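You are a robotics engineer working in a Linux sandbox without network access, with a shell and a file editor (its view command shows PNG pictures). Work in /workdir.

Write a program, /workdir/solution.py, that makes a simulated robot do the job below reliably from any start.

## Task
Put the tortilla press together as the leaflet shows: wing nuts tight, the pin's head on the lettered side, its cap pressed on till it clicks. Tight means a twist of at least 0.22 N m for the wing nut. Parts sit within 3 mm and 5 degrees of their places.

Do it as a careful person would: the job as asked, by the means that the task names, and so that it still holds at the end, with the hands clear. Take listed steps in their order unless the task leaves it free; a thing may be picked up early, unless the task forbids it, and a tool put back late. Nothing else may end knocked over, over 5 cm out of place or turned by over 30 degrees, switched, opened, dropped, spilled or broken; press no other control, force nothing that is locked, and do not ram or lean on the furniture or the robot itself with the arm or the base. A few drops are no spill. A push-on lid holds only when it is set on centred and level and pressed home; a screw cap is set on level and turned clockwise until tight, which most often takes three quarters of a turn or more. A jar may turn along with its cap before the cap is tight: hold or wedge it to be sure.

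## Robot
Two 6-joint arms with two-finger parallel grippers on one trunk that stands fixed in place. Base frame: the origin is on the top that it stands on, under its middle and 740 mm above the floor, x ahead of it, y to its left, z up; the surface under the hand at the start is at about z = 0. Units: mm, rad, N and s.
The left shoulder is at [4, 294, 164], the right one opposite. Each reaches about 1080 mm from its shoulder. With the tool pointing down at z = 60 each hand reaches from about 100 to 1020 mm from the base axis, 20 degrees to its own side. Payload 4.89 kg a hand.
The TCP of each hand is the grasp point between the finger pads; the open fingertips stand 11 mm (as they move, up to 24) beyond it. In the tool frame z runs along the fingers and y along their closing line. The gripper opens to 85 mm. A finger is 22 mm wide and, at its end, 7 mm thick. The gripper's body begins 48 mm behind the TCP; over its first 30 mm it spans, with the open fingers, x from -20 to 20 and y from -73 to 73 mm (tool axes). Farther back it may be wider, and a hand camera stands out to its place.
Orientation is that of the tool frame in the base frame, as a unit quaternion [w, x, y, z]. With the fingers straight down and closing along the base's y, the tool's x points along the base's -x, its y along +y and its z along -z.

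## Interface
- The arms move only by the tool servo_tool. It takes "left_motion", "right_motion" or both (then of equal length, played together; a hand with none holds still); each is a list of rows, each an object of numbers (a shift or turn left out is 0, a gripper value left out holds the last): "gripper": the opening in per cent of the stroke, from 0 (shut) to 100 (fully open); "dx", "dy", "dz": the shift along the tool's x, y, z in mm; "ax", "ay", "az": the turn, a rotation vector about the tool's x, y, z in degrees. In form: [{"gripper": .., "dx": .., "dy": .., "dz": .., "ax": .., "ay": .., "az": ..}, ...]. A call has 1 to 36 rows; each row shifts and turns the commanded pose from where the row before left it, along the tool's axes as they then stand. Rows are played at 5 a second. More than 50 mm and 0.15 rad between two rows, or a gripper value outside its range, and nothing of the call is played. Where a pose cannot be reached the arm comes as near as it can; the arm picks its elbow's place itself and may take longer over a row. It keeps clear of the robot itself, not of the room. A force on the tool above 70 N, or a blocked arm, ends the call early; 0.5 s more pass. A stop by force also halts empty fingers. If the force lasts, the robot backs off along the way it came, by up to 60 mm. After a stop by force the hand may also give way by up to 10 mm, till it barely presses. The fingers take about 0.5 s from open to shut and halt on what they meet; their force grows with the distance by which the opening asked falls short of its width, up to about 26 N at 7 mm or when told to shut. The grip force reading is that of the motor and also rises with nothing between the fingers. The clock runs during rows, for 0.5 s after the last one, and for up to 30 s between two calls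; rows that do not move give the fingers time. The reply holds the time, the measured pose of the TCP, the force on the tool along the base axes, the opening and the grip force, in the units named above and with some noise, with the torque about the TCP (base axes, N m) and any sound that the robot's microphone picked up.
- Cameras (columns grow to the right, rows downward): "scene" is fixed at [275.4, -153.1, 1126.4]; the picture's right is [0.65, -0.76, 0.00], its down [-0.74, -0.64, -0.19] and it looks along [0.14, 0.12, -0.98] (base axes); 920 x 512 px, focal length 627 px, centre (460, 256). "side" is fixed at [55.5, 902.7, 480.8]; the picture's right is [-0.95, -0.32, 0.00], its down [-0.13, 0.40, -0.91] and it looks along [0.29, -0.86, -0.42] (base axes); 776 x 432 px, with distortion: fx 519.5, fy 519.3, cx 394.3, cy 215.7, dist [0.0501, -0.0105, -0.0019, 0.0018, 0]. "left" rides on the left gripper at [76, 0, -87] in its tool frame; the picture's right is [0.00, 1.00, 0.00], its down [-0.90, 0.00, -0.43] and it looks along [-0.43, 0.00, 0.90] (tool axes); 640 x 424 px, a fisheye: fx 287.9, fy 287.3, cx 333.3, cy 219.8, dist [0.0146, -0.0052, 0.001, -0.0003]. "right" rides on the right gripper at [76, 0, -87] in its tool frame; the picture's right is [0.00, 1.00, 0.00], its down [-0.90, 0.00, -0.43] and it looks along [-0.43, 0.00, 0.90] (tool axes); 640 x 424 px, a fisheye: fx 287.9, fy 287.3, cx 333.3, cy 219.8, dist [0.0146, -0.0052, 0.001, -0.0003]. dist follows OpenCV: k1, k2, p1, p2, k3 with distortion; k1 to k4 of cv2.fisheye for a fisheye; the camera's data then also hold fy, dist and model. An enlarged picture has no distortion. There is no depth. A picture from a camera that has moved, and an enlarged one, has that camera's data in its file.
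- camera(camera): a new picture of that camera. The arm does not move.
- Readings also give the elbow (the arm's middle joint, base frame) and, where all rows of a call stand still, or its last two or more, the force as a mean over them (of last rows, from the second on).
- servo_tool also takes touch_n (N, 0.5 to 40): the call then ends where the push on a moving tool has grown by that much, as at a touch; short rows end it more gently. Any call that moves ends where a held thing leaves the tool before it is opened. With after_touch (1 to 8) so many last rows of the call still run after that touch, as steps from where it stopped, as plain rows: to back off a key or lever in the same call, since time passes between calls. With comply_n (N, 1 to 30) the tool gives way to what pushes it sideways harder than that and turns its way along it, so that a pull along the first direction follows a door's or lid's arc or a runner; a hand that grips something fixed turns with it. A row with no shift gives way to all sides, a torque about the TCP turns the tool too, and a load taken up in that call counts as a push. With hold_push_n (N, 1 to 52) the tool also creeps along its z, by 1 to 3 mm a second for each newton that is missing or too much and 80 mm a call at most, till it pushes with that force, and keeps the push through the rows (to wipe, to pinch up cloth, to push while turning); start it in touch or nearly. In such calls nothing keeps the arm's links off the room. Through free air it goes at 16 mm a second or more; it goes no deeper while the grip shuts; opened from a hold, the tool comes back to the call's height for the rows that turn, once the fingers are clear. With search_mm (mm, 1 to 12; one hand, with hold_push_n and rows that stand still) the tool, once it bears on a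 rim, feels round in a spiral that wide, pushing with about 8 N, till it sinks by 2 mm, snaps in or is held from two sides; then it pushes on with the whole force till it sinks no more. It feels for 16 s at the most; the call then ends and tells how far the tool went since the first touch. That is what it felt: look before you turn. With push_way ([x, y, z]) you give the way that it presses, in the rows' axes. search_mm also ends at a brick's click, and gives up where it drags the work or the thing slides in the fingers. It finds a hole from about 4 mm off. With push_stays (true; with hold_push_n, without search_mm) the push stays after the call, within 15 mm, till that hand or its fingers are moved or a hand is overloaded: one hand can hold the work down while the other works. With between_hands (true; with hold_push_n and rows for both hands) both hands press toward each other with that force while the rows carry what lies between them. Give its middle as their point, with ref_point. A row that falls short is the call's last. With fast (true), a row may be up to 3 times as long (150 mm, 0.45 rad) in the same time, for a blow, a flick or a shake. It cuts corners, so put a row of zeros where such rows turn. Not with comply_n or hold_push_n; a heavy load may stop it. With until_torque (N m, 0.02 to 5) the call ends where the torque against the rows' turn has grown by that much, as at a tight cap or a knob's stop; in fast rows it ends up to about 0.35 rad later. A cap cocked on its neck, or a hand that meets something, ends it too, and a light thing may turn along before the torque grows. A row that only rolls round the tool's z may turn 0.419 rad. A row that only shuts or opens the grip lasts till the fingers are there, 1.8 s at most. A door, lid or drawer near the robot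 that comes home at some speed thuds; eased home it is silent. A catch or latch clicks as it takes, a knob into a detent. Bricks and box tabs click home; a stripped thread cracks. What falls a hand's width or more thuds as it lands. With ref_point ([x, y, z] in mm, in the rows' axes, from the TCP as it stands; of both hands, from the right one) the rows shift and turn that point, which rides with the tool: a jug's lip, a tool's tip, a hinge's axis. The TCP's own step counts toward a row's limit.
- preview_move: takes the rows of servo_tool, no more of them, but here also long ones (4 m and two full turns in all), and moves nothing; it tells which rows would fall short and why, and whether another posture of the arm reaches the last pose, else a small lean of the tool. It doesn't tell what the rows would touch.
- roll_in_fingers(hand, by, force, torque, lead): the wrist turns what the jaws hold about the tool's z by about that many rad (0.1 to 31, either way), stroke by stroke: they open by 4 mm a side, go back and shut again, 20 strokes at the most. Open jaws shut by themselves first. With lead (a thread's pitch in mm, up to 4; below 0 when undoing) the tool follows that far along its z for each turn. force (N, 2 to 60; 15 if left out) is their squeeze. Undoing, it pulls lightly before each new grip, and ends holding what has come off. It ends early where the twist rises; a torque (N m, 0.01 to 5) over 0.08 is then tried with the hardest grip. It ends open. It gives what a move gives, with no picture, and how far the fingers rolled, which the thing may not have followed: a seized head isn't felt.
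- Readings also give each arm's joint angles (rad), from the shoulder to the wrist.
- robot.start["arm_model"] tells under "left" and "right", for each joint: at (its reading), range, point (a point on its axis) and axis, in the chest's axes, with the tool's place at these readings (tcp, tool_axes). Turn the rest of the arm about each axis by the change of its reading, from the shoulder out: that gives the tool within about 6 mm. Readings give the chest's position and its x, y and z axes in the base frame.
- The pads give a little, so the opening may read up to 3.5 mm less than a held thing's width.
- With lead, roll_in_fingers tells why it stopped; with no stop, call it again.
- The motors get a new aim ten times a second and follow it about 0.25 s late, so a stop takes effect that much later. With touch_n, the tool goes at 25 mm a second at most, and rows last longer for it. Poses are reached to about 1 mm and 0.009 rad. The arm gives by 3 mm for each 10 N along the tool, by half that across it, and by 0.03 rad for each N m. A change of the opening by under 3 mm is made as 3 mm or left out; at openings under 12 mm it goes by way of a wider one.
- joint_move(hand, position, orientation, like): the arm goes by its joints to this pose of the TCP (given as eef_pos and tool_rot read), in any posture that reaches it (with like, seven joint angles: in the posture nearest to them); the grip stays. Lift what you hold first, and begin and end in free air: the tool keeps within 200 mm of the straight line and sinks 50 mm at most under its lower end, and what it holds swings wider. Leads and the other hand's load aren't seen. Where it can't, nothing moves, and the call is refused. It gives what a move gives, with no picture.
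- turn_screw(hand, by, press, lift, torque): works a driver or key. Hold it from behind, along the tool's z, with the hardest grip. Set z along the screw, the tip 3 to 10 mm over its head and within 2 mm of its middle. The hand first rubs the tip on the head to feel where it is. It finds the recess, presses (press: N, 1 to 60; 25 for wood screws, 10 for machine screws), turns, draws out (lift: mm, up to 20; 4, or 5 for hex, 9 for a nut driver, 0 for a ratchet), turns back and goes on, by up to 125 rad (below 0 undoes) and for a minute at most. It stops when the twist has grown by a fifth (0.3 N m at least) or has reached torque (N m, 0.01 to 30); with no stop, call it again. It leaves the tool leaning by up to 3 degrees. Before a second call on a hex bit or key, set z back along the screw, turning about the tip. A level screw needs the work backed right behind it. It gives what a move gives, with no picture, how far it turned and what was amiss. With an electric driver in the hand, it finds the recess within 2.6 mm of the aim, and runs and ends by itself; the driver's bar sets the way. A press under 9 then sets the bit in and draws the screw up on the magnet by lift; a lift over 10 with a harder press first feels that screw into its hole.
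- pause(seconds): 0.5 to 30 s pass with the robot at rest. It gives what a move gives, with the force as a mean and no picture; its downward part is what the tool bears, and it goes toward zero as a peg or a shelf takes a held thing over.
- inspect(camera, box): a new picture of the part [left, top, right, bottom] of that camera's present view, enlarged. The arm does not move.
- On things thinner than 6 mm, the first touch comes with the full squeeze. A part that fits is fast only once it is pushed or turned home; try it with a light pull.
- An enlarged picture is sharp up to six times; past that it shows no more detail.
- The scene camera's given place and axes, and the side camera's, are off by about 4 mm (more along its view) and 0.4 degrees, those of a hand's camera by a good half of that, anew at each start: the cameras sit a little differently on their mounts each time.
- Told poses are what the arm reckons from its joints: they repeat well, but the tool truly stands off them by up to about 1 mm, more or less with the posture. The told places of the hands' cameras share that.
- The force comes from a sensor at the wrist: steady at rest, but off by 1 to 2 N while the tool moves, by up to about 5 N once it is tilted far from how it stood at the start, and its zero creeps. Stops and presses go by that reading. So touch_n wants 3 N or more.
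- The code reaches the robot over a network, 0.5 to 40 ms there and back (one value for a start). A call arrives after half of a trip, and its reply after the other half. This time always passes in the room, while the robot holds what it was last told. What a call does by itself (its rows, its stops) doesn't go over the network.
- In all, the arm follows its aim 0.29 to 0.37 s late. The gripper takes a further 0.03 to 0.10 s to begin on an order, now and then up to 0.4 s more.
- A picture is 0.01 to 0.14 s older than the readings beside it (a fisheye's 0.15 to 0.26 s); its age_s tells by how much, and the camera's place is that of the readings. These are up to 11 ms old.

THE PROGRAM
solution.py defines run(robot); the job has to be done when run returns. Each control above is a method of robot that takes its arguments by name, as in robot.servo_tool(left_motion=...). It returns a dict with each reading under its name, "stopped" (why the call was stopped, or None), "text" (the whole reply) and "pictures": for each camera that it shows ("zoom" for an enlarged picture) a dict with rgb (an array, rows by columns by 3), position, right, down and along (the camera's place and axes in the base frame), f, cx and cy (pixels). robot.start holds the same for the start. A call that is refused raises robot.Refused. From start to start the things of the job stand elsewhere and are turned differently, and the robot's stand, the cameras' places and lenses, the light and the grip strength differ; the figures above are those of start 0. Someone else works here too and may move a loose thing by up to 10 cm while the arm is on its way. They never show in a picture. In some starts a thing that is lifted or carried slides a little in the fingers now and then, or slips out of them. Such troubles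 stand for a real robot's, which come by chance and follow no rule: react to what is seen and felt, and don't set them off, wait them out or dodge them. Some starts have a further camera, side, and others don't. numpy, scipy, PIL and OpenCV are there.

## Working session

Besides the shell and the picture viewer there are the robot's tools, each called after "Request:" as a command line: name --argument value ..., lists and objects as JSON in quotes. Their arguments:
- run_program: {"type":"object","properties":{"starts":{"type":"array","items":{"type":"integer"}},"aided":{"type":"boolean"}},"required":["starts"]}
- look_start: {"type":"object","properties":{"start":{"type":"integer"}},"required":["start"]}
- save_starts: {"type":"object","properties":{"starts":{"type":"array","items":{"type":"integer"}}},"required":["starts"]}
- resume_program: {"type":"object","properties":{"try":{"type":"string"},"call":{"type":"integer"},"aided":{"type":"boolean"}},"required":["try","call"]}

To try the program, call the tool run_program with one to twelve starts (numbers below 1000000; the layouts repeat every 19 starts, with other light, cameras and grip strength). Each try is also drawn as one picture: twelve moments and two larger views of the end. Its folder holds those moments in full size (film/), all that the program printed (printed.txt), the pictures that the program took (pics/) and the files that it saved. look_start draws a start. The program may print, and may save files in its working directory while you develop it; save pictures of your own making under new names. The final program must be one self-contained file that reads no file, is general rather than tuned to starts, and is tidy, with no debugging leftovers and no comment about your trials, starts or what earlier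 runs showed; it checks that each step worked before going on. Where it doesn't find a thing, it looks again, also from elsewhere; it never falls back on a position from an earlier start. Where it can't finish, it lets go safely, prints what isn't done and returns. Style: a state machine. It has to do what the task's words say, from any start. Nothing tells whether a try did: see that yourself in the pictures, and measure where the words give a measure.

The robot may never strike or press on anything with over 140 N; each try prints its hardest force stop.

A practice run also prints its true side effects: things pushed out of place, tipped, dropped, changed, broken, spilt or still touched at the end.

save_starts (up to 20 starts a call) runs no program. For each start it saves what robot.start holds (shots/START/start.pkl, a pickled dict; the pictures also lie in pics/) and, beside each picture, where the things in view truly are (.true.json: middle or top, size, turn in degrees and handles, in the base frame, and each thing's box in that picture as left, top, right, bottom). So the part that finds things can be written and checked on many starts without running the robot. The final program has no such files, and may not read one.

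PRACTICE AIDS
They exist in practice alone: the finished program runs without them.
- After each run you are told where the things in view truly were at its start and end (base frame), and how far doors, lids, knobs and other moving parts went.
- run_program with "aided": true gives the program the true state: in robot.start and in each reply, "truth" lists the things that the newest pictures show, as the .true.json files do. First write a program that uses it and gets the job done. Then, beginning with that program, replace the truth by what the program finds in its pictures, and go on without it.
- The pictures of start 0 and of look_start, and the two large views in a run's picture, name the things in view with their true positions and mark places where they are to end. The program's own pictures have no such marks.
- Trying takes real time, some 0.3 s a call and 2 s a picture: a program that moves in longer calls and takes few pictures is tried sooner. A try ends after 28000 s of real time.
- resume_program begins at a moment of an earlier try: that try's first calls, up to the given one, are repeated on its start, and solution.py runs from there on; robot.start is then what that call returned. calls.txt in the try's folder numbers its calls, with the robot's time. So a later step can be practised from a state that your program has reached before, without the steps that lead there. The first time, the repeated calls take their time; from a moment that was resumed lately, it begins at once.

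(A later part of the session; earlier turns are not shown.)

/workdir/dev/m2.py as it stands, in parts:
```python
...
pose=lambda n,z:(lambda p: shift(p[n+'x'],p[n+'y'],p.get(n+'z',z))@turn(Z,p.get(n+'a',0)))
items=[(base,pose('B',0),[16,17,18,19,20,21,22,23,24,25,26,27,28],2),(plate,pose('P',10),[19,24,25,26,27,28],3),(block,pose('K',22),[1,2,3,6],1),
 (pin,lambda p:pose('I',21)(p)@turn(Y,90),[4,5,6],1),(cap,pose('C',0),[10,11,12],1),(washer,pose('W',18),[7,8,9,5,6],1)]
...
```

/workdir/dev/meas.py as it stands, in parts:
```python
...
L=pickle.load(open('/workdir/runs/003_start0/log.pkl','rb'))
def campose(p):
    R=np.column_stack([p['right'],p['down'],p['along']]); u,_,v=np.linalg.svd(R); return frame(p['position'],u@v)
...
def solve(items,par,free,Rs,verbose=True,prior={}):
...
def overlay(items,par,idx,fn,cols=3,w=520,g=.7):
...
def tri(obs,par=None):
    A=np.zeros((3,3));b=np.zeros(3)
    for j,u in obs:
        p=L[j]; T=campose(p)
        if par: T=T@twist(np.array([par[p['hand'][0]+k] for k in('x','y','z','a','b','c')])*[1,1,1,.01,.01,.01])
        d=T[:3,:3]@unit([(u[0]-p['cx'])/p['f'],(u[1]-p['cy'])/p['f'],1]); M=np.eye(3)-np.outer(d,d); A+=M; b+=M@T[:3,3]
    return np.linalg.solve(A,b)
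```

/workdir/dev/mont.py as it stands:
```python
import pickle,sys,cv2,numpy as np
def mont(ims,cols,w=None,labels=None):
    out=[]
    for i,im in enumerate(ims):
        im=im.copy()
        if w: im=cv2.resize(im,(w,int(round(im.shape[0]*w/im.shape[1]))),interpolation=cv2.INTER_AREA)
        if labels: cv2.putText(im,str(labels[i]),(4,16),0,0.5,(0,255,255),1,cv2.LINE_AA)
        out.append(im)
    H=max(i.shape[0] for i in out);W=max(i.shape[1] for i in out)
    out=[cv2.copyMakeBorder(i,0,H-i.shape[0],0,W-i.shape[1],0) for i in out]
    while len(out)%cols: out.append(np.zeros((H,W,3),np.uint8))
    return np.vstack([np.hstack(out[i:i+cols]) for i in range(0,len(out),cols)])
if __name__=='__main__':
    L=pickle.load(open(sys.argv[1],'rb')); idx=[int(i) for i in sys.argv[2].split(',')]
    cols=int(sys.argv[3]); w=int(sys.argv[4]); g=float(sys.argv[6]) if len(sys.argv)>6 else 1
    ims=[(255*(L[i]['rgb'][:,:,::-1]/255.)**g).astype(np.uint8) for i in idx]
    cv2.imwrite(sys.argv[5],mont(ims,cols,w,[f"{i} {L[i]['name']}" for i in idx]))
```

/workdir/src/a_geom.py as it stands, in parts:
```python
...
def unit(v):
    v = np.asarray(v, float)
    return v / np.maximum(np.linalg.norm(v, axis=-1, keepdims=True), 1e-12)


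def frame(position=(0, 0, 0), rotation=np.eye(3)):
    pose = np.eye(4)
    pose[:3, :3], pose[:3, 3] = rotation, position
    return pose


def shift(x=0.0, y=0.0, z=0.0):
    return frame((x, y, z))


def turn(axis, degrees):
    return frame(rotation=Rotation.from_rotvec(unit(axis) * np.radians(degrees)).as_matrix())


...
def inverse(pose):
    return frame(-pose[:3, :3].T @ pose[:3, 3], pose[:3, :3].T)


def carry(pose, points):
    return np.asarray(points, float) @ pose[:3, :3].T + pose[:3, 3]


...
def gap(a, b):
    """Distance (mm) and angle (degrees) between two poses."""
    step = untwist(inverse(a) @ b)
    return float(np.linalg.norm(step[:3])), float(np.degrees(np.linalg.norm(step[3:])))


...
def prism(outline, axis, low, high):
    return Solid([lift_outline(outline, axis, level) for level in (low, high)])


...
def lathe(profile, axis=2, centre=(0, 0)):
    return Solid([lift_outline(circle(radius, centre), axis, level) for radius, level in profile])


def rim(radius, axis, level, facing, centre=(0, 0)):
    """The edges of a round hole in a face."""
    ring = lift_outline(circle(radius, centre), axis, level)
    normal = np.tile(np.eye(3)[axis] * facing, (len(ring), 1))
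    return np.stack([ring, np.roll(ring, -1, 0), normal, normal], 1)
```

View /workdir/my/a.png

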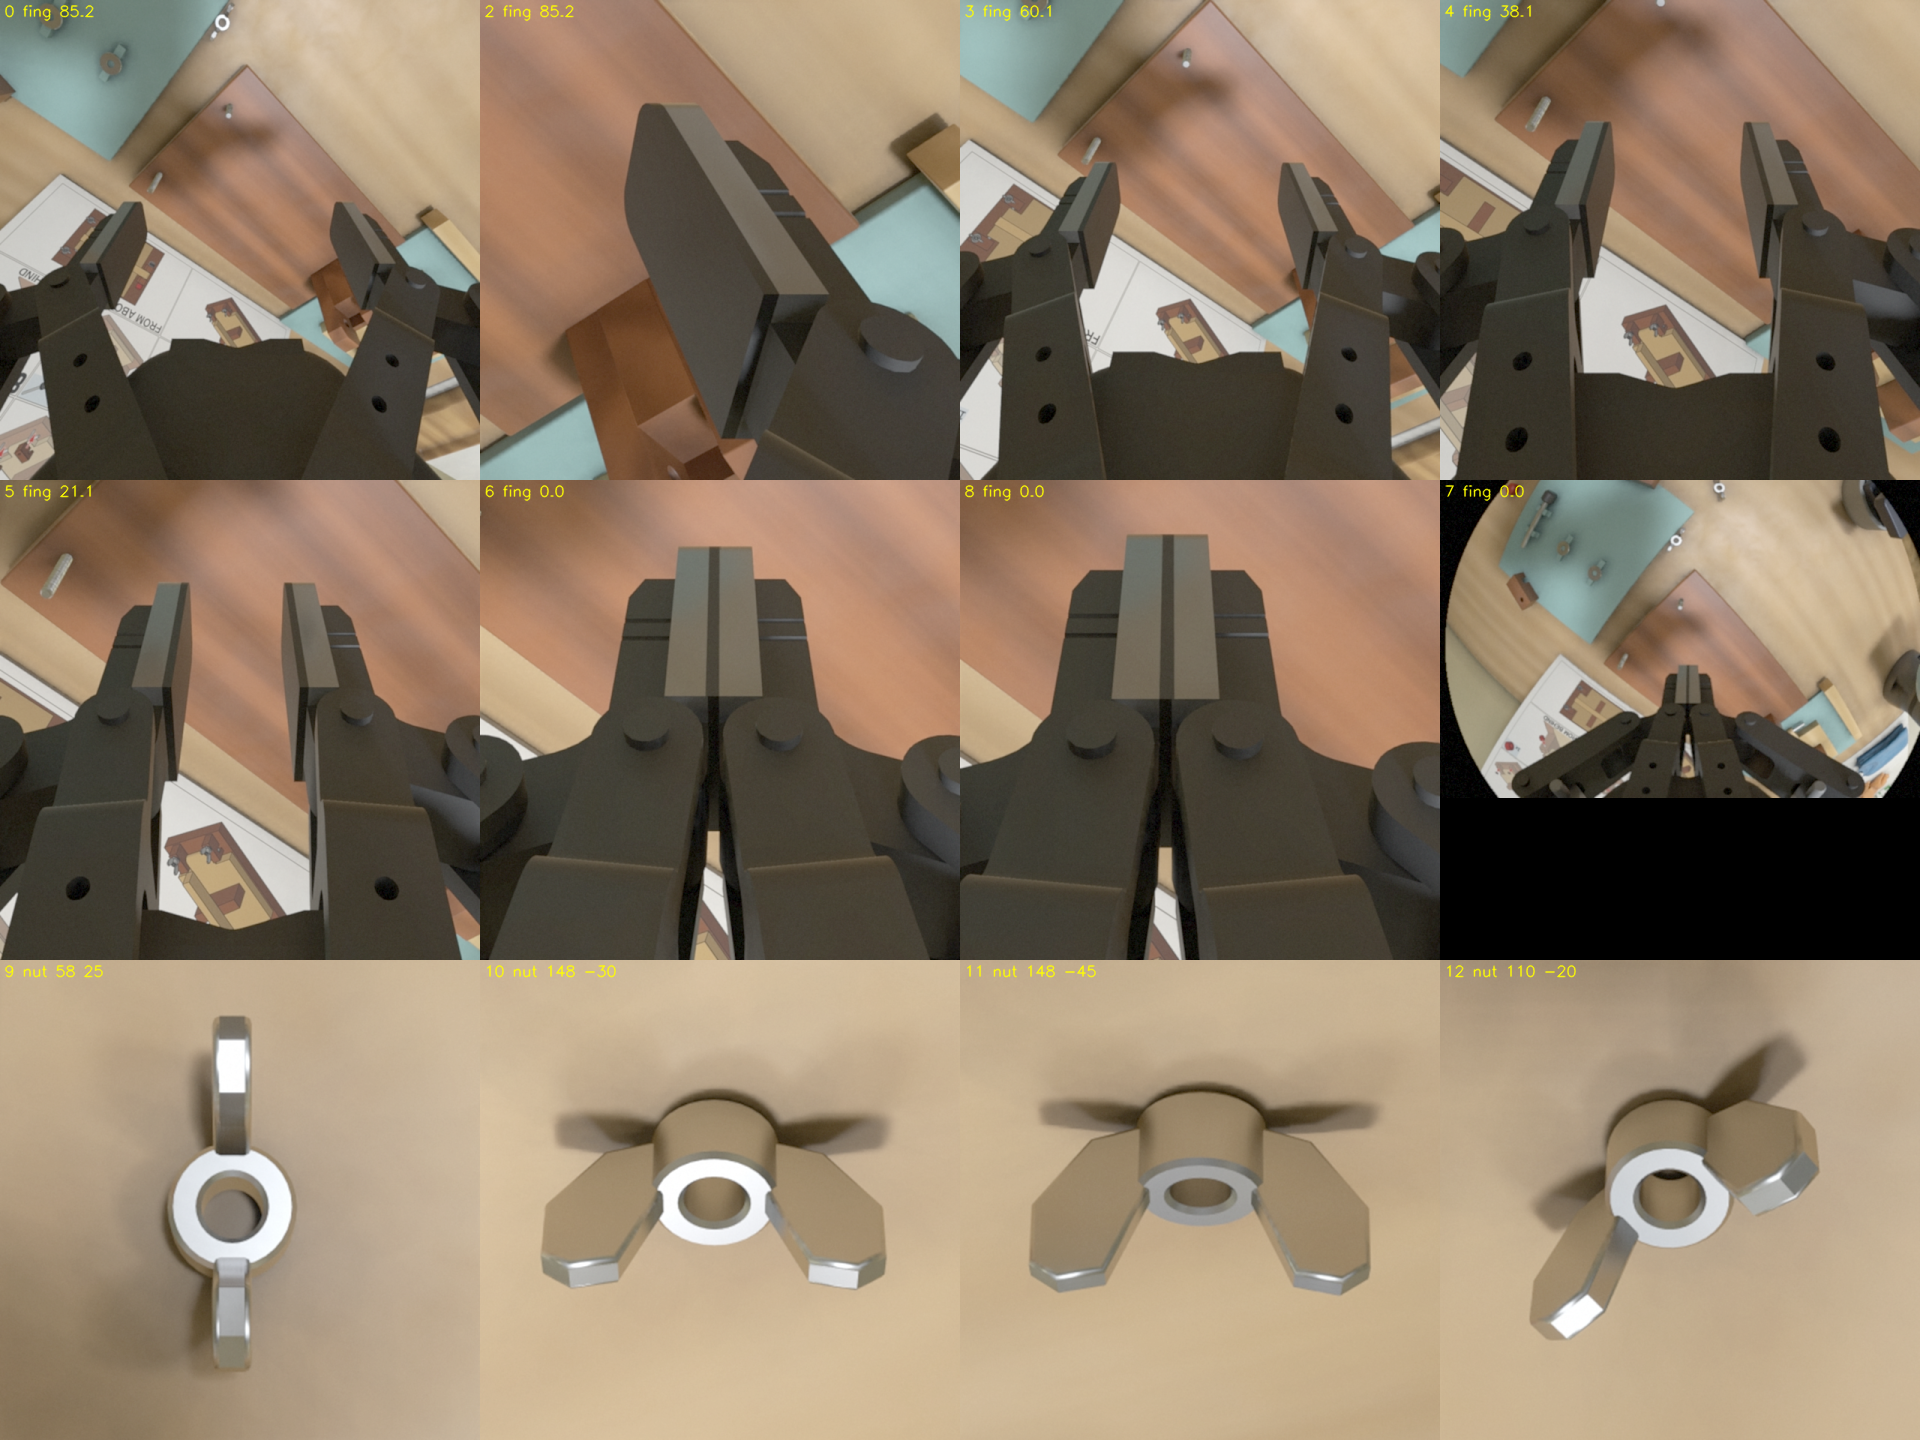

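View /workdir/my/b.png

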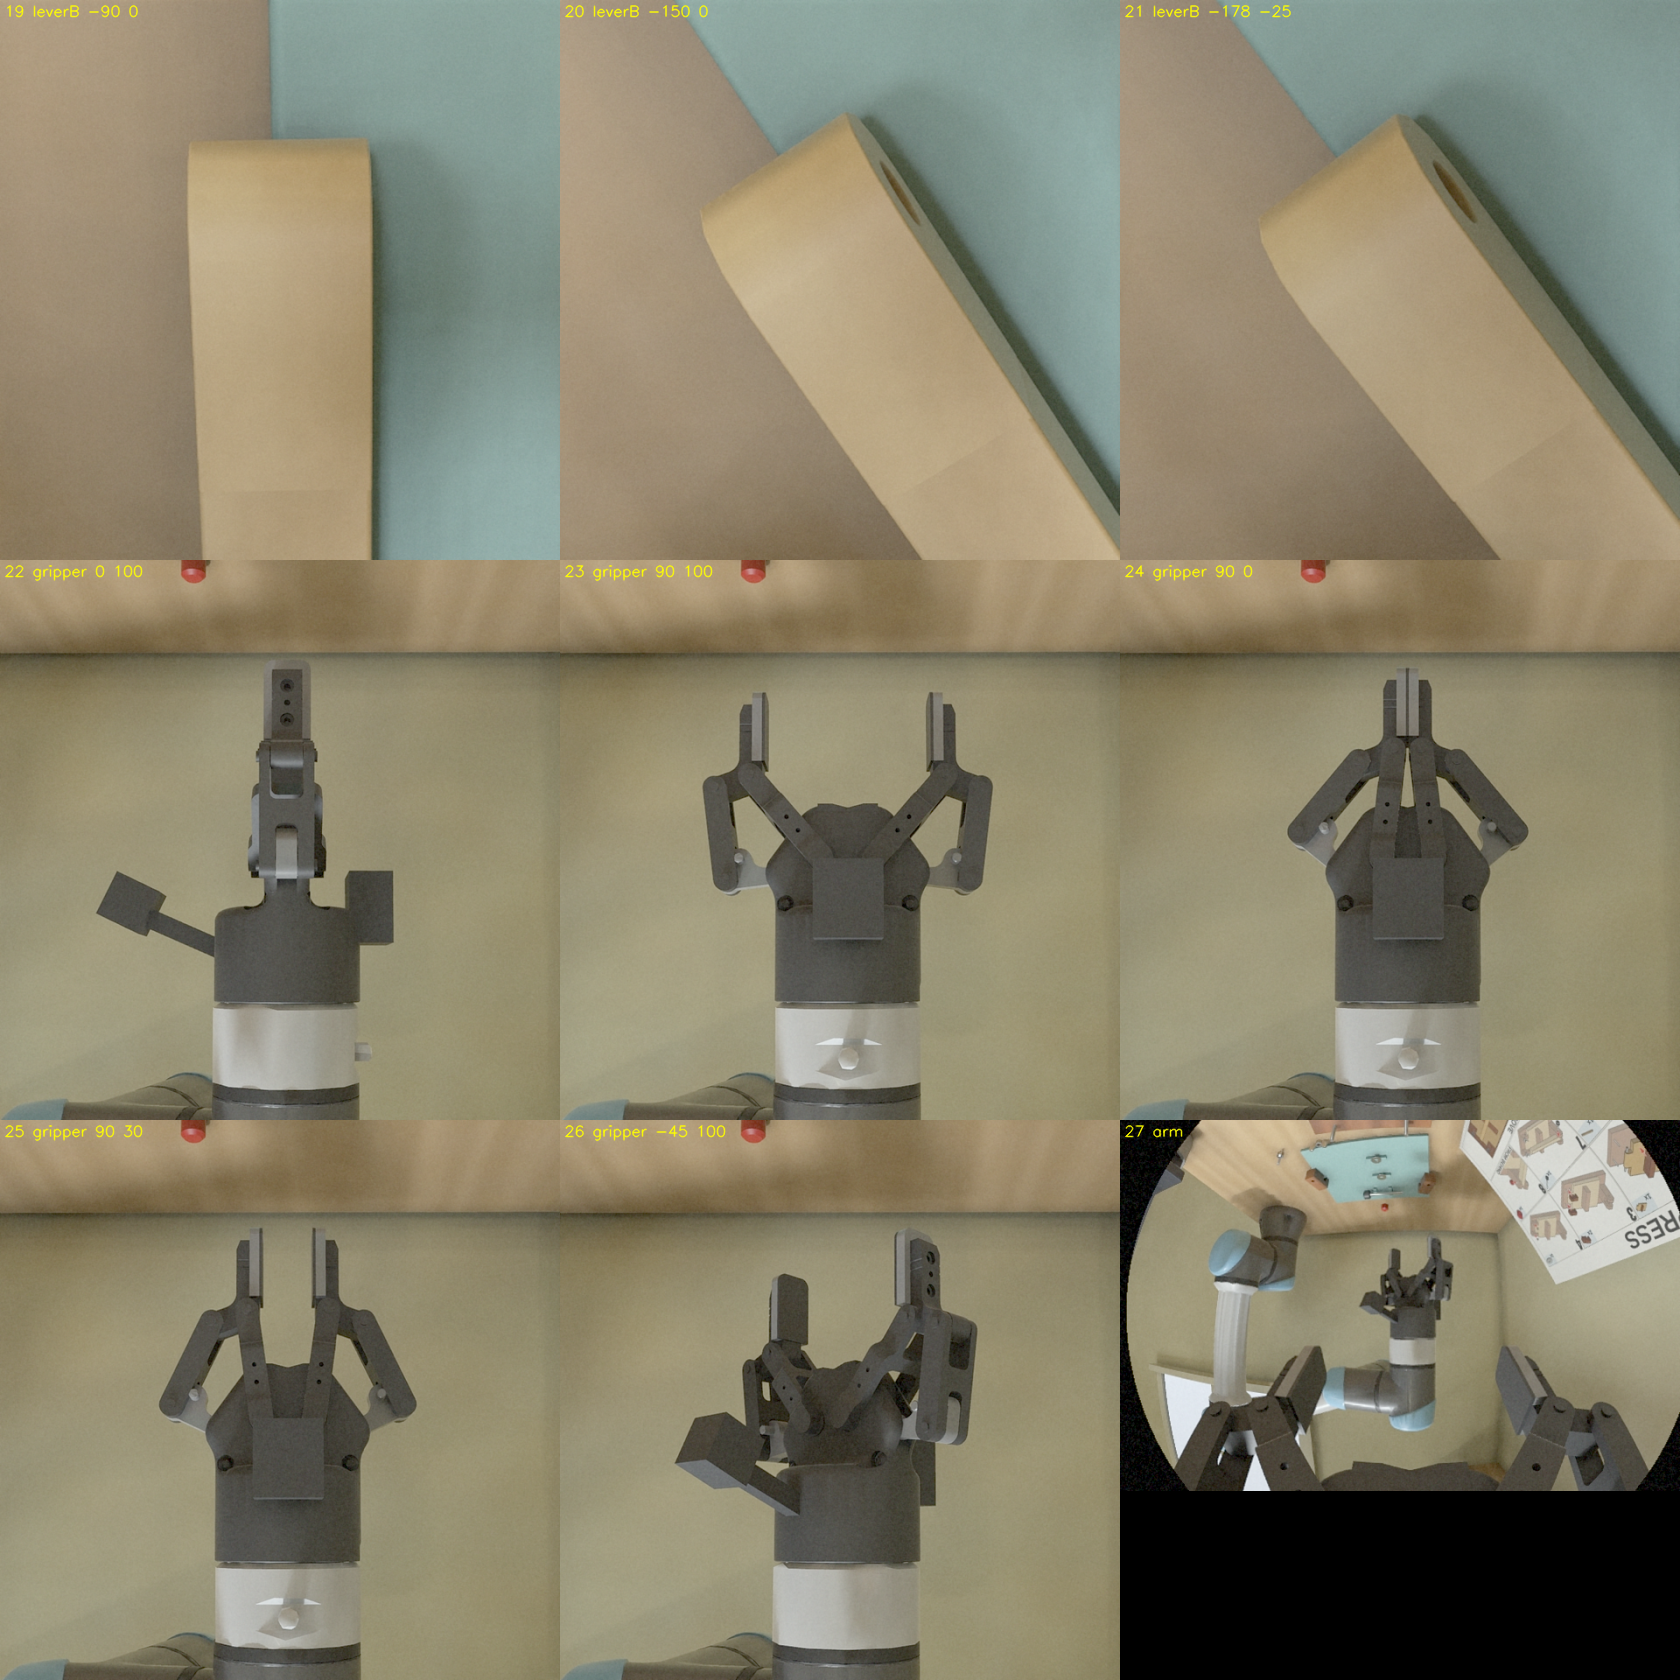

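```bash
cd /workdir/dev; cat > m4.py <<'EOF'
from m2 import *
import meas
L+=pickle.load(open('/workdir/runs/004_start0/log.pkl','rb'))   # index +32
par=pickle.load(open('par.pkl','rb'))
MOUNT=frame((76,0,-87),np.array([[0,1,0],[-.9025,0,-.4307],[-.4307,0,.9025]]).T)
def nut(p):
    o=[(p['w0x'],p['w0z']),(p['w1x'],p['w1z']),(18,p['w2z']),(18,p['w3z']),(p['w4x'],20),(p['w5x'],20),(p['w6x'],p['w6z'])]
    return [lathe([(p['nr0'],0),(p['nr1'],p['nh']-.6),(p['nr2'],p['nh'])])]+[prism([(k*x,z) for x,z in o],1,-p['nw'],p['nw']) for k in(1,-1)],[rim(p['nhr'],2,p['nh'],1)]
def lever(p):
    o=[(p['L1'],-12),(p['L1'],12)]+[(-p['Lr']*np.sin(a),12*np.cos(a)) for a in np.linspace(0,np.pi,13)]
    return [prism(o,1,-p['Lw'],p['Lw'])],[rim(p['Lh'],1,k*p['Lw'],k,(p['Lhx'],0)) for k in(1,-1)]
def pads(w):
    def f(p):
        t=p['fz']+np.sqrt(57.15**2-(w/2-p['fy0'])**2); r=p['frr']
        o=[(-11,t-p['fl']),(11,t-p['fl'])]+[(11-r+r*np.cos(a),t-r+r*np.sin(a)) for a in np.linspace(0,np.pi/2,5)]+[(-11+r-r*np.sin(a),t-r+r*np.cos(a)) for a in np.linspace(0,np.pi/2,5)]
        s=[prism(o,1,*sorted((k*(w/2+p['fo']),k*(w/2+p['ft'])))) for k in(1,-1)]
        return s,[]
    return f
par.update(w0x=5.5,w0z=1.5,w1x=12,w1z=4,w2z=12,w3z=17,w4x=15.5,w5x=10.5,w6x=5,w6z=9,nr0=7,nr1=6.6,nr2=6,nh=9,nw=2,nhr=3.6,Nx=192,Ny=-144,Na=58,Mx=279,My=-132,Ma=-170,
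 L1=250,Lr=12,Lw=11,Lh=4.8,Lhx=0,Vx=246,Vy=453,Va=-89,fz=-33,fy0=5.1,frr=4,fl=37.5,fo=0,ft=6.5,Dx=386,Dy=58,Da=-91,sy=57,th=24,sr=3,Nz=0)
def at(j): return (lambda p: campose(L[j])@inverse(MOUNT))
it=[(base,pose('D',0),[16,17,18,45,46,47,48,49,50],1.5),(nut,pose('N',0),[41,42,43,44],.6),items[2],items[3],(cap,pose('C',0),[10,12],1),items[5],(lever,pose('V',22),[24,29,30,31,51,52,53],1.5)]
if __name__=='__main__':
    cam=['r'+k for k in 'xyzabc']
    ps='Dx Dy Da Nx Ny Na Vx Vy Va Kx Ky Ka Ix Iy Ia Cx Cy Wx Wy'.split()
    solve(it,par,cam+ps+['sx','sy'],[-4,-3,-2,1.5,1,1])
    d='sx sy sz sr th br w0x w0z w1x w1z w2z w3z w4x w5x w6x w6z nr0 nr1 nr2 nh nw nhr L1 Lr Lw Lh Lhx kh nz n0 n1 ch'.split()
    solve(it,par,cam+ps+d,[2,2,1.5,1.5,1,1,.7,.7],prior={k:.3 for k in d})
    fi=[(pads(w),at(j),[j],1) for j,w in((32,85.2),(34,85.2),(35,60.1),(36,38.1),(37,21.1),(38,0),(40,0))]
    solve(fi,par,'fz fl ft fo frr'.split(),[2,2,1,1,.7])
    q=dict(par); solve(fi,q,cam+'fl ft fo frr fy0'.split(),[2,2,1,1,.7,.5,.5],prior=dict(ra=3,rb=3,rc=3))
    pickle.dump(par,open('par2.pkl','wb'))
    overlay(it,par,[45,46,47,48,41,42,43,53],'../my/a.png',4,480)
    overlay(fi,q,[34,35,37,38],'../my/b.png',4,480)
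    cv2.imwrite('../my/a.png',np.vstack([cv2.imread('../my/a.png'),cv2.imread('../my/b.png')]))
EOF
time python3 m4.py
```

```text
med 0.109 {'rx': 0.73, 'ry': 1.15, 'rz': 0.14, 'ra': 0.45, 'rb': 0.15, 'rc': -0.13, 'Dx': 385.93, 'Dy': 58.02, 'Da': -90.93, 'Nx': 192.16, 'Ny': -144.85, 'Na': 58.69, 'Vx': 246.63, 'Vy': 453.67, 'Va': -88.92, 'Kx': 479.19, 'Ky': -266.67, 'Ka': 74.41, 'Ix': 334.16, 'Iy': -311.13, 'Ia': 3.75, 'Cx': 374.24, 'Cy': -402.15, 'Wx': 383.71, 'Wy': -242.71, 'sx': 134.19, 'sy': 55.97}
med 0.077 {'rx': 0.72, 'ry': 1.12, 'rz': -0.01, 'ra': 0.41, 'rb': 0.16, 'rc': -0.13, 'Dx': 385.96, 'Dy': 58.01, 'Da': -90.94, 'Nx': 191.98, 'Ny': -144.73, 'Na': 58.05, 'Vx': 246.71, 'Vy': 453.62, 'Va': -88.92, 'Kx': 479.19, 'Ky': -266.65, 'Ka': 74.42, 'Ix': 334.13, 'Iy': -311.13, 'Ia': 3.76, 'Cx': 374.27, 'Cy': -402.14, 'Wx': 383.71, 'Wy': -242.67, 'sx': 134.24, 'sy': 55.95, 'sz': 60.06, 'sr': 3.02, 'th': 24.31, 'br': 2.84, 'w0x': 5.58, 'w0z': 1.23, 'w1x': 11.96, 'w1z': 3.09, 'w2z': 11.26, 'w3z': 17.75, 'w4x': 15.1, 'w5x': 10.36, 'w6x': 5.53, 'w6z': 8.77, 'nr0': 6.9, 'nr1': 6.96, 'nr2': 6.48, 'nh': 9.04, 'nw': 1.67, 'nhr': 3.89, 'L1': 249.91, 'Lr': 12.0, 'Lw': 10.91, 'Lh': 4.52, 'Lhx': 0.01, 'kh': 11.71, 'nz': 1.48, 'n0': -15.76, 'n1': -6.24, 'ch': 16.31}
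med 0.093 {'fz': -32.36, 'fl': 37.47, 'ft': 6.85, 'fo': 0.22, 'frr': 5.24}
med 0.055 {'rx': 0.67, 'ry': 0.83, 'rz': 0.84, 'ra': 0.33, 'rb': 0.15, 'rc': -0.2, 'fl': 37.21, 'ft': 6.77, 'fo': 0.15, 'frr': 4.86, 'fy0': 5.87}
real	0m20.995s
user	0m27.273s
sys	0m1.733s
```

View /workdir/my/a.png

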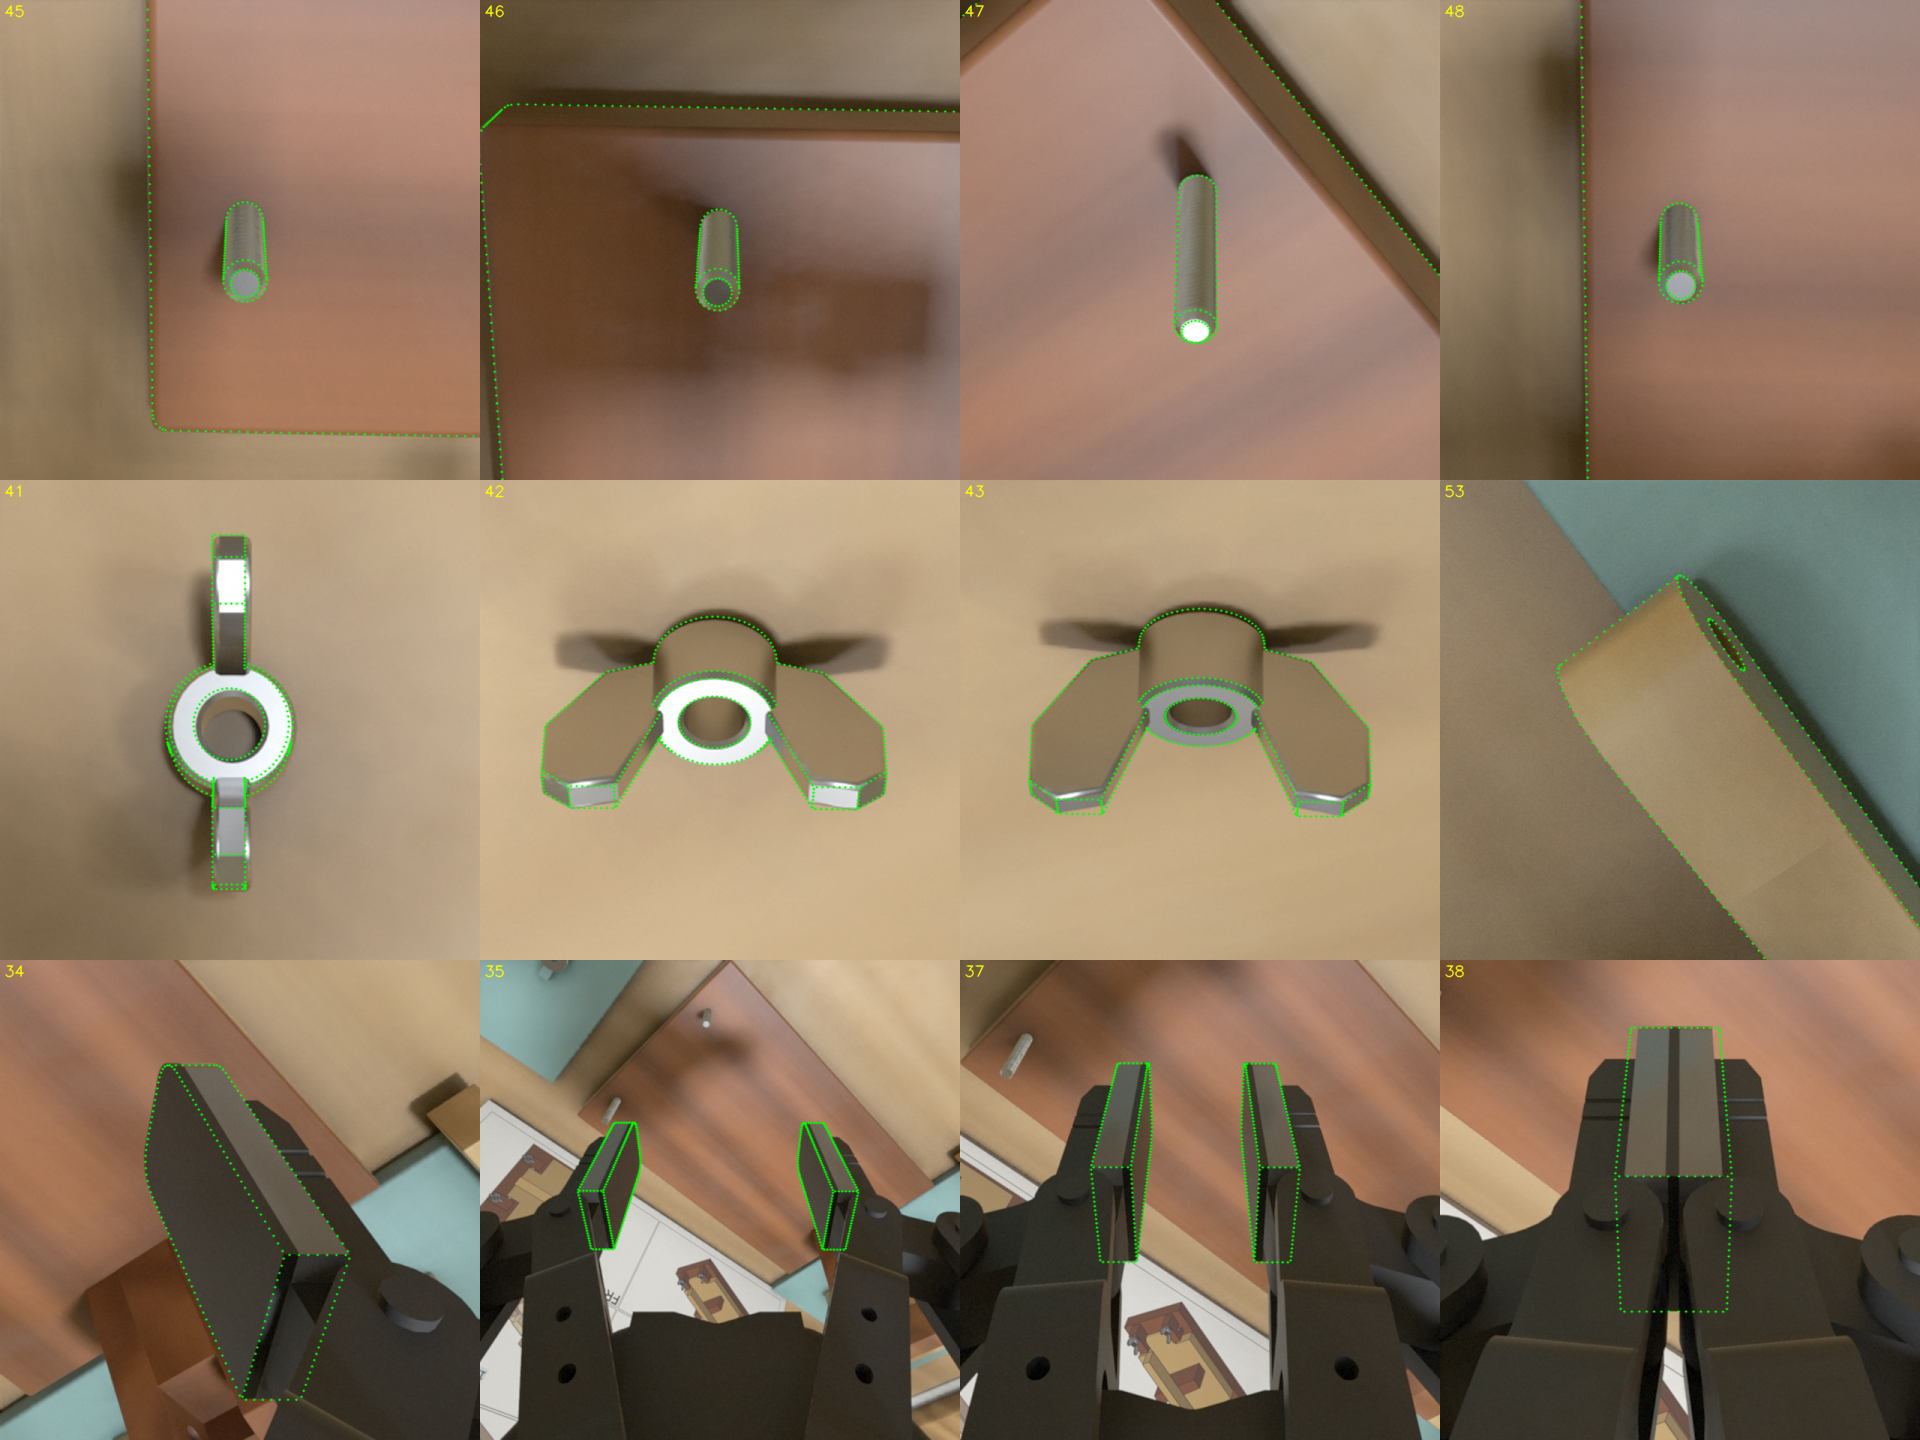

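```bash
cd /workdir/dev
cat > m5.py <<'EOF'
from m4 import *
par=pickle.load(open('par2.pkl','rb'))
import json
def ray(p,u):
    x=(u[0]-p['cx'])/p['f'];y=(u[1]-p['cy'])/p['f']
    if p.get('model')=='fisheye':
        r=np.hypot(x,y); th=r
        for _ in range(5): th=r/(1+.0146*th**2-.0052*th**4)
        d=np.array([x/r*np.sin(th),y/r*np.sin(th),np.cos(th)])
    else: d=unit([x,y,1])
    return campose(p)[:3,:3]@d
def hit(p,u,z=0):
    d=ray(p,u); o=np.array(p['position']); return (o+d*(z-o[2])/d[2]).round(0)
S=lambda s,c:pickle.load(open(f'../shots/{s}/start.pkl','rb'))['pictures'][c]
print('right wall',hit(L[55],(100,106)),hit(L[55],(500,106)))
print('front wall',hit(S(0,'right'),(300,248)),hit(S(0,'right'),(190,245)))
for z in(600,700,800,900):
    print(z,hit(S(0,'scene'),(695,0),z),hit(S(0,'scene'),(919,160),z),hit(S(2,'scene'),(0,215),z),hit(S(2,'scene'),(625,511),z))
def a(j,x,y): k=j-1; return (j,((x-520*(k%3))*640/520,(y-520*(k//3))*640/520))
B=inverse(shift(364,-244,0)@turn(Z,-86))
for n,o in dict(r1=[a(7,204,1112),a(9,1126,1213)],r2=[a(7,296,1466),a(8,603,1273)],r3=[a(7,229,1469),a(8,609,1322)],post=[a(4,211,750),a(6,1291,757)],post2=[a(4,291,748),a(5,831,826)]).items(): print(n,carry(B,tri(o,par)).round(1))
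for u in((192,720),(310,712),(206,875),(315,868),(211,720),(232,752),(270,716),(291,747),(223,855),(243,882),(278,850),(298,878)): print(u,[carry(B,hit(L[4],a(4,u[0],u[1]+0)[1],z)).round(0) for z in(17,22)])
EOF
python3 m5.py; cd ..; python3 - <<'EOF'
import cv2,numpy as np
cv2.imwrite('my/a.png',np.vstack([np.hstack([cv2.imread('shots/2/pics/000_scene.png'),cv2.imread('shots/15/pics/000_scene.png')]),np.hstack([cv2.resize(cv2.imread('shots/15/pics/000_side.png'),(920,512)),cv2.resize(cv2.imread('shots/7/pics/000_side.png'),(920,512))])]))
EOF
```

```text
right wall [ 249. -570.    0.] [ 605. -568.    0.]
front wall [ 746. -416.    0.] [ 745. -588.    0.]
600 [677. -94. 600.] [ 681. -337.  600.] [ 545. -368.  600.] [538. 247. 600.]
700 [ 601. -105.  700.] [ 604. -302.  700.] [ 536. -298.  700.] [529. 218. 700.]
800 [ 524. -117.  800.] [ 527. -267.  800.] [ 527. -229.  800.] [521. 190. 800.]
900 [ 448. -128.  900.] [ 450. -232.  900.] [ 517. -159.  900.] [513. 161. 900.]
r1 [ 3.7 -0.1 16.1]
r2 [-3.4 41.6  9.8]
r3 [ 3.8 37.6 24.1]
post [75.1 -2.6 21.7]
post2 [55.2 -1.8 22.2]
(192, 720) [array([ 81., -10.,  17.]), array([ 79., -11.,  22.])]
(310, 712) [array([ 50., -10.,  17.]), array([ 51., -11.,  22.])]
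(206, 875) [array([81., 31., 17.]), array([80., 29., 22.])]
(315, 868) [array([51., 32., 17.]), array([51., 30., 22.])]
(211, 720) [array([76., -9., 17.]), array([ 75., -10.,  22.])]
(232, 752) [array([71., -1., 17.]), array([71., -2., 22.])]
(270, 716) [array([61., -9., 17.]), array([ 60., -10.,  22.])]
(291, 747) [array([56., -1., 17.]), array([56., -2., 22.])]
(223, 855) [array([76., 27., 17.]), array([76., 25., 22.])]
(243, 882) [array([72., 35., 17.]), array([71., 33., 22.])]
(278, 850) [array([61., 26., 17.]), array([61., 24., 22.])]
(298, 878) [array([56., 34., 17.]), array([56., 32., 22.])]
```

View /workdir/my/a.png

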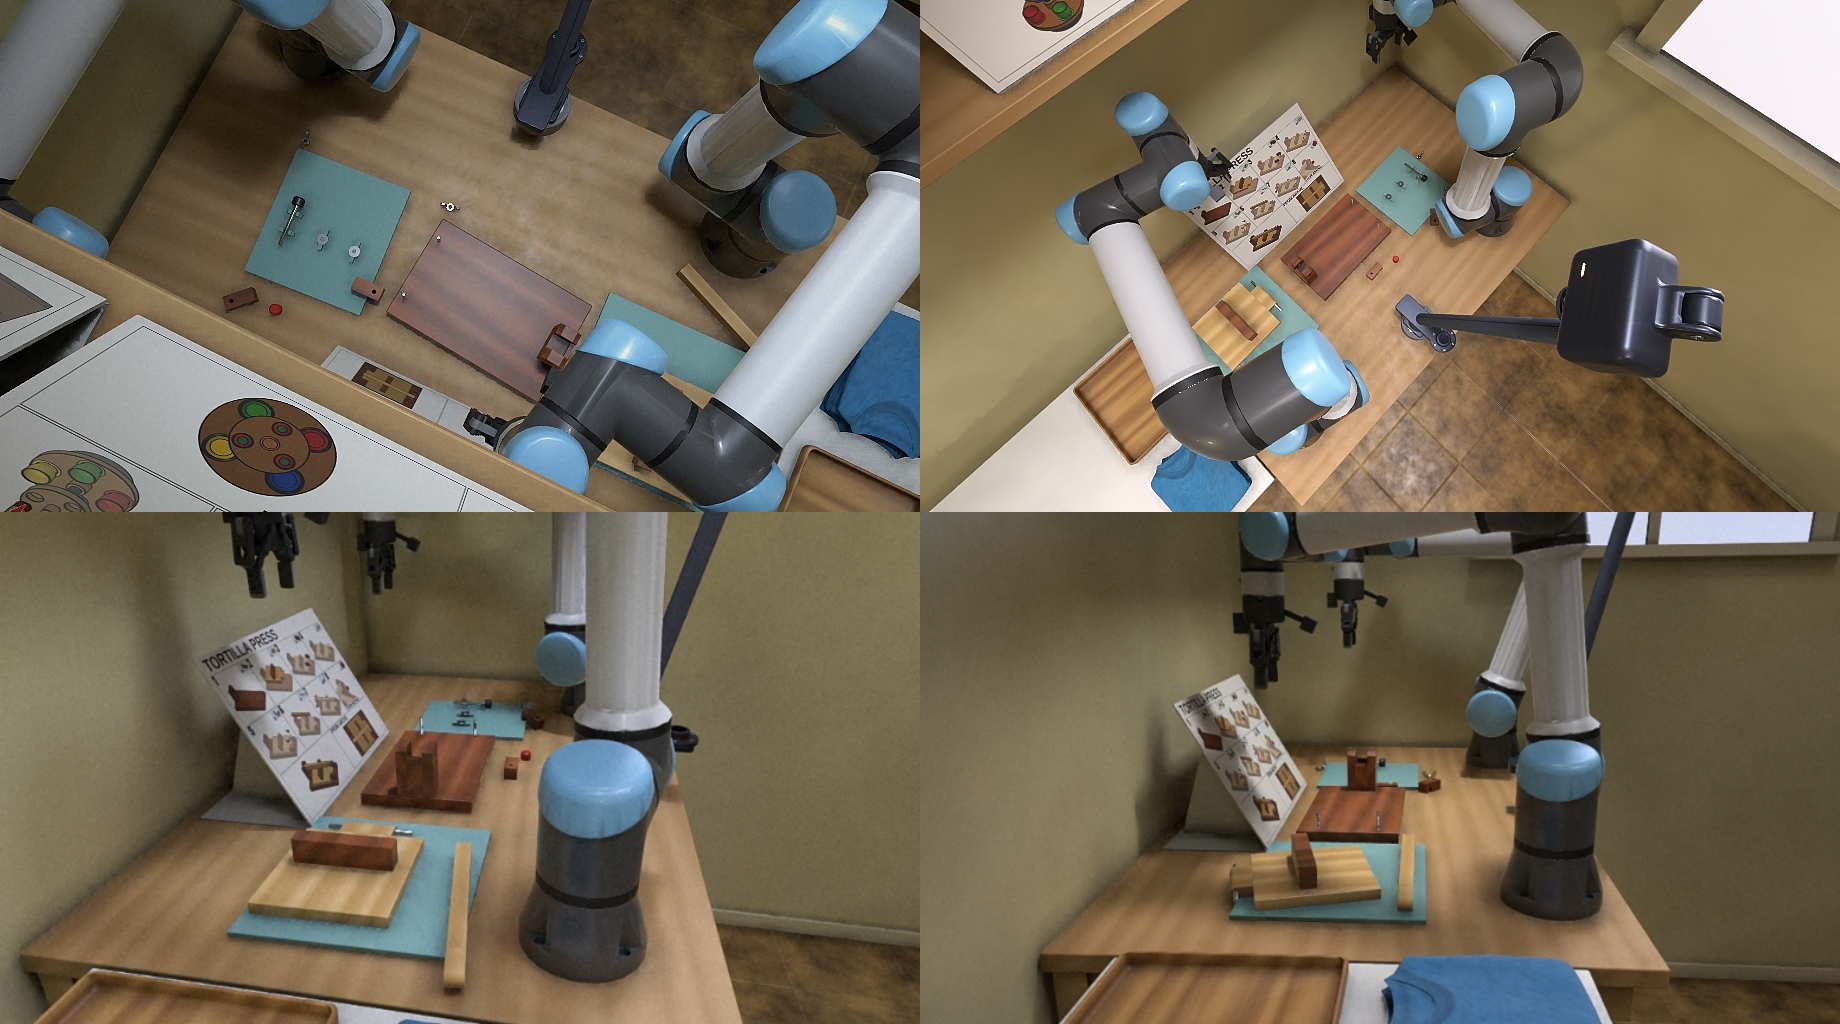

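```bash
cd /workdir; cat > src/d_kin.py <<'EOF'


# ---------------------------------------------------------------- arm model

class Linkage:
    """Joint angles and tool poses of one arm, in the elbow-up posture that it starts in."""

    def __init__(self, model, chest):
        points = np.array(model["point"]) + chest
        axes = np.array(model["axis"])
        self.foot = points[0]
        self.sense = np.sign(axes[0, 2])
        self.limits = np.delete(model["range"], 2, 0)
        self.shoulder_offset = (points[1] - self.foot) @ axes[1]
        self.wrist_offset = (points[6] - self.foot) @ axes[1]
        self.upper, self.fore = (np.linalg.norm(np.cross(points[b] - points[a], axes[1]))
                                 for a, b in ((1, 3), (3, 4)))
        self.wrist = (points[6] - points[5]) @ axes[5] * -self.sense
        self.tool = (points[5] - chest - model["tcp"]) @ -np.array(model["tool_axes"][2])

    def chain(self, joints):
        """Sideways axis, elbow, end of the forearm, wrist and tool pose."""
        swing, lift, bend, pitch, lean, roll = joints
        ahead = np.array([np.cos(swing), self.sense * np.sin(swing), 0])
        side = np.cross(Z, ahead)
        elbow = self.foot + self.upper * (np.sin(lift) * ahead + np.cos(lift) * Z)
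        end = elbow + self.fore * (np.sin(lift + bend) * ahead + np.cos(lift + bend) * Z)
        slope = lift + bend - pitch
        link = np.cos(slope) * ahead - np.sin(slope) * Z
        across = np.cross(link, side)
        tool_z = self.sense * np.cos(lean) * side - np.sin(lean) * across
        spin = self.sense * roll
        tool_x = -np.cos(spin) * link + np.sin(spin) * np.cross(link, tool_z)
        wrist = end + self.wrist_offset * side + self.wrist * link
        axes = np.column_stack([tool_x, np.cross(tool_z, tool_x), tool_z])
        return side, elbow, end, wrist, frame(wrist + self.tool * tool_z, axes)

    def solve(self, pose):
        """Joint angles for a tool pose, or None where it is out of reach."""
        tool_x, tool_z = pose[:3, 0], pose[:3, 2]
        wrist = pose[:3, 3] - self.tool * tool_z - self.foot
        radius = np.hypot(*wrist[:2])
        if radius < abs(self.wrist_offset) + 25:
            return None
        swing = np.arctan2(wrist[1], wrist[0]) - np.arcsin(self.wrist_offset / radius)
        ahead = np.array([np.cos(swing), np.sin(swing), 0])
        side = np.array([-ahead[1], ahead[0], 0])
        link = unit(np.cross(tool_z, side))
        end = wrist - self.wrist * link
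        out, up = end @ ahead, end[2]
        cosine = (out ** 2 + up ** 2 - self.upper ** 2 - self.fore ** 2) / (2 * self.upper * self.fore)
        if abs(cosine) > 0.97 or abs(tool_z @ side) > 0.94:
            return None
        bend = np.arccos(cosine)
        lift = np.arctan2(out, up) - np.arctan2(self.fore * np.sin(bend), self.upper + self.fore * cosine)
        pitch = lift + bend - np.arctan2(-link[2], link @ ahead)
        spin = np.arctan2(tool_x @ np.cross(link, tool_z), -tool_x @ link)
        joints = np.array([self.sense * swing, lift, bend, pitch,
                           np.arccos(self.sense * tool_z @ side), self.sense * spin])
        inside = (joints > self.limits[:, 0] + 0.04) & (joints < self.limits[:, 1] - 0.04)
        return joints if inside.all() else None
EOF
cd dev; cat > m6.py <<'EOF'
from m5 import ray,S,campose
import pickle,re,ast
exec(open('../src/a_geom.py').read()+open('../src/d_kin.py').read())
def tri2(o):
    A=np.zeros((3,3));b=np.zeros(3)
    for p,u in o:
        d=ray(p,u); M=np.eye(3)-np.outer(d,d); A+=M; b+=M@p['position']
    return np.linalg.solve(A,b).round()
print('sill',tri2([(S(15,'scene'),(690,47)),(S(15,'side'),(517,30))]))
st=pickle.load(open('../shots/0/start.pkl','rb'))
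K={h:Linkage(st['arm_model'][h],np.array(st['chest position'])) for h in('left','right')}
for h in K: print({k:np.round(v,1) for k,v in vars(K[h]).items() if k!='limits'})
txt=open('../runs/003_start0/printed.txt').read()+open('../runs/004_start0/printed.txt').read()
for h in K:
    g=lambda k:[np.array(ast.literal_eval(x)) for x in re.findall(h+'_'+k+r': (\[.*?\])',txt)]
    for p,q,j,e in zip(g('eef_pos'),g('tool_rot'),g('joint angles'),g('elbow')):
        T=frame(p,Rotation.from_quat(np.roll(q,-1)).as_matrix()); j=np.delete(j,2); c=K[h].chain(j); s=K[h].solve(T)
        print(h,p,np.round(gap(T,c[4]),1),None if s is None else (s-j).round(3),(c[1]-e).round(0))
h='right'
T=frame((380.5,-405.1,100.9),(turn(Z,82.5)@turn(Y,180)@turn(Y,-27.5))[:3,:3]); j=K[h].solve(T); print(j,[x.round(2) for x in K[h].chain(j)[:4]])
EOF
python3 m6.py | tail -n +21
```

```text
(243, 882) [array([72., 35., 17.]), array([71., 33., 22.])]
(278, 850) [array([61., 26., 17.]), array([61., 24., 22.])]
(298, 878) [array([56., 34., 17.]), array([56., 32., 22.])]
sill [  71. -832.  342.]
{'foot': array([ 60.1, 419.9, 164.2]), 'sense': np.float64(-1.0), 'shoulder_offset': np.float64(-138.0), 'wrist_offset': np.float64(-133.9), 'upper': np.float64(425.0), 'fore': np.float64(392.0), 'wrist': np.float64(99.9), 'tool': np.float64(242.0)}
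{'foot': array([  60.1, -420.1,  164.2]), 'sense': np.float64(1.0), 'shoulder_offset': np.float64(138.0), 'wrist_offset': np.float64(133.7), 'upper': np.float64(425.1), 'fore': np.float64(392.0), 'wrist': np.float64(100.1), 'tool': np.float64(242.0)}
left [450.1 329.7 329.7] [0.6 0.1] [-0.001  0.001  0.     0.001 -0.     0.   ] [-1.  7.  0.]
left [450.1 329.7 329.7] [0.6 0.1] [-0.001  0.001  0.     0.001 -0.     0.   ] [-1.  7.  0.]
left [450.1 329.7 329.7] [0.6 0.1] [-0.001  0.001  0.     0.001 -0.     0.   ] [-1.  7.  0.]
left [449.7 329.8 329.9] [0.5 0.1] [-0.001 -0.     0.001  0.    -0.    -0.   ] [-0.  7.  0.]
left [239.1 436.9 146.1] [0.5 0.1] None [-6.  4.  0.]
left [243.1 436.1 146.2] [0.3 0.1] None [-5.  5. -0.]
right [ 372.8 -315.4  113.1] [0.7 0.2] [ 0.002  0.002  0.001  0.006 -0.001  0.001] [-3. -6.  1.]
right [ 371.3 -397.1  101.1] [0.9 0. ] [-0.001 -0.     0.002  0.001 -0.    -0.001] [-5. -6.  0.]
right [ 271.8 -150.4  102.2] [0.2 0.1] [0.002 0.001 0.001 0.004 0.002 0.004] [ 1. -8. -0.]
right [2.294e+02 1.000e-01 2.390e+01] [0.9 0.1] [ 0.001 -0.001 -0.001 -0.    -0.001  0.   ] [ 6. -4.  0.]
right [ 448.8 -251.5  250. ] [0.8 0.1] [ 0.001 -0.001  0.002  0.001 -0.001  0.001] [ 1. -7.  1.]
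right [ 448.8 -251.5  250. ] [0.8 0.1] [ 0.001 -0.001  0.002  0.001 -0.001  0.001] [ 1. -7.  1.]
[-0.73402834 -0.29739106  2.48482763  1.90031839  1.1806973  -2.2310258 ] [array([ 0.67,  0.74, -0.  ]), array([ -32.38, -336.67,  570.6 ]), array([ 205.08, -550.9 ,  343.9 ]), array([ 365.91, -515.89,  315.56])]
```

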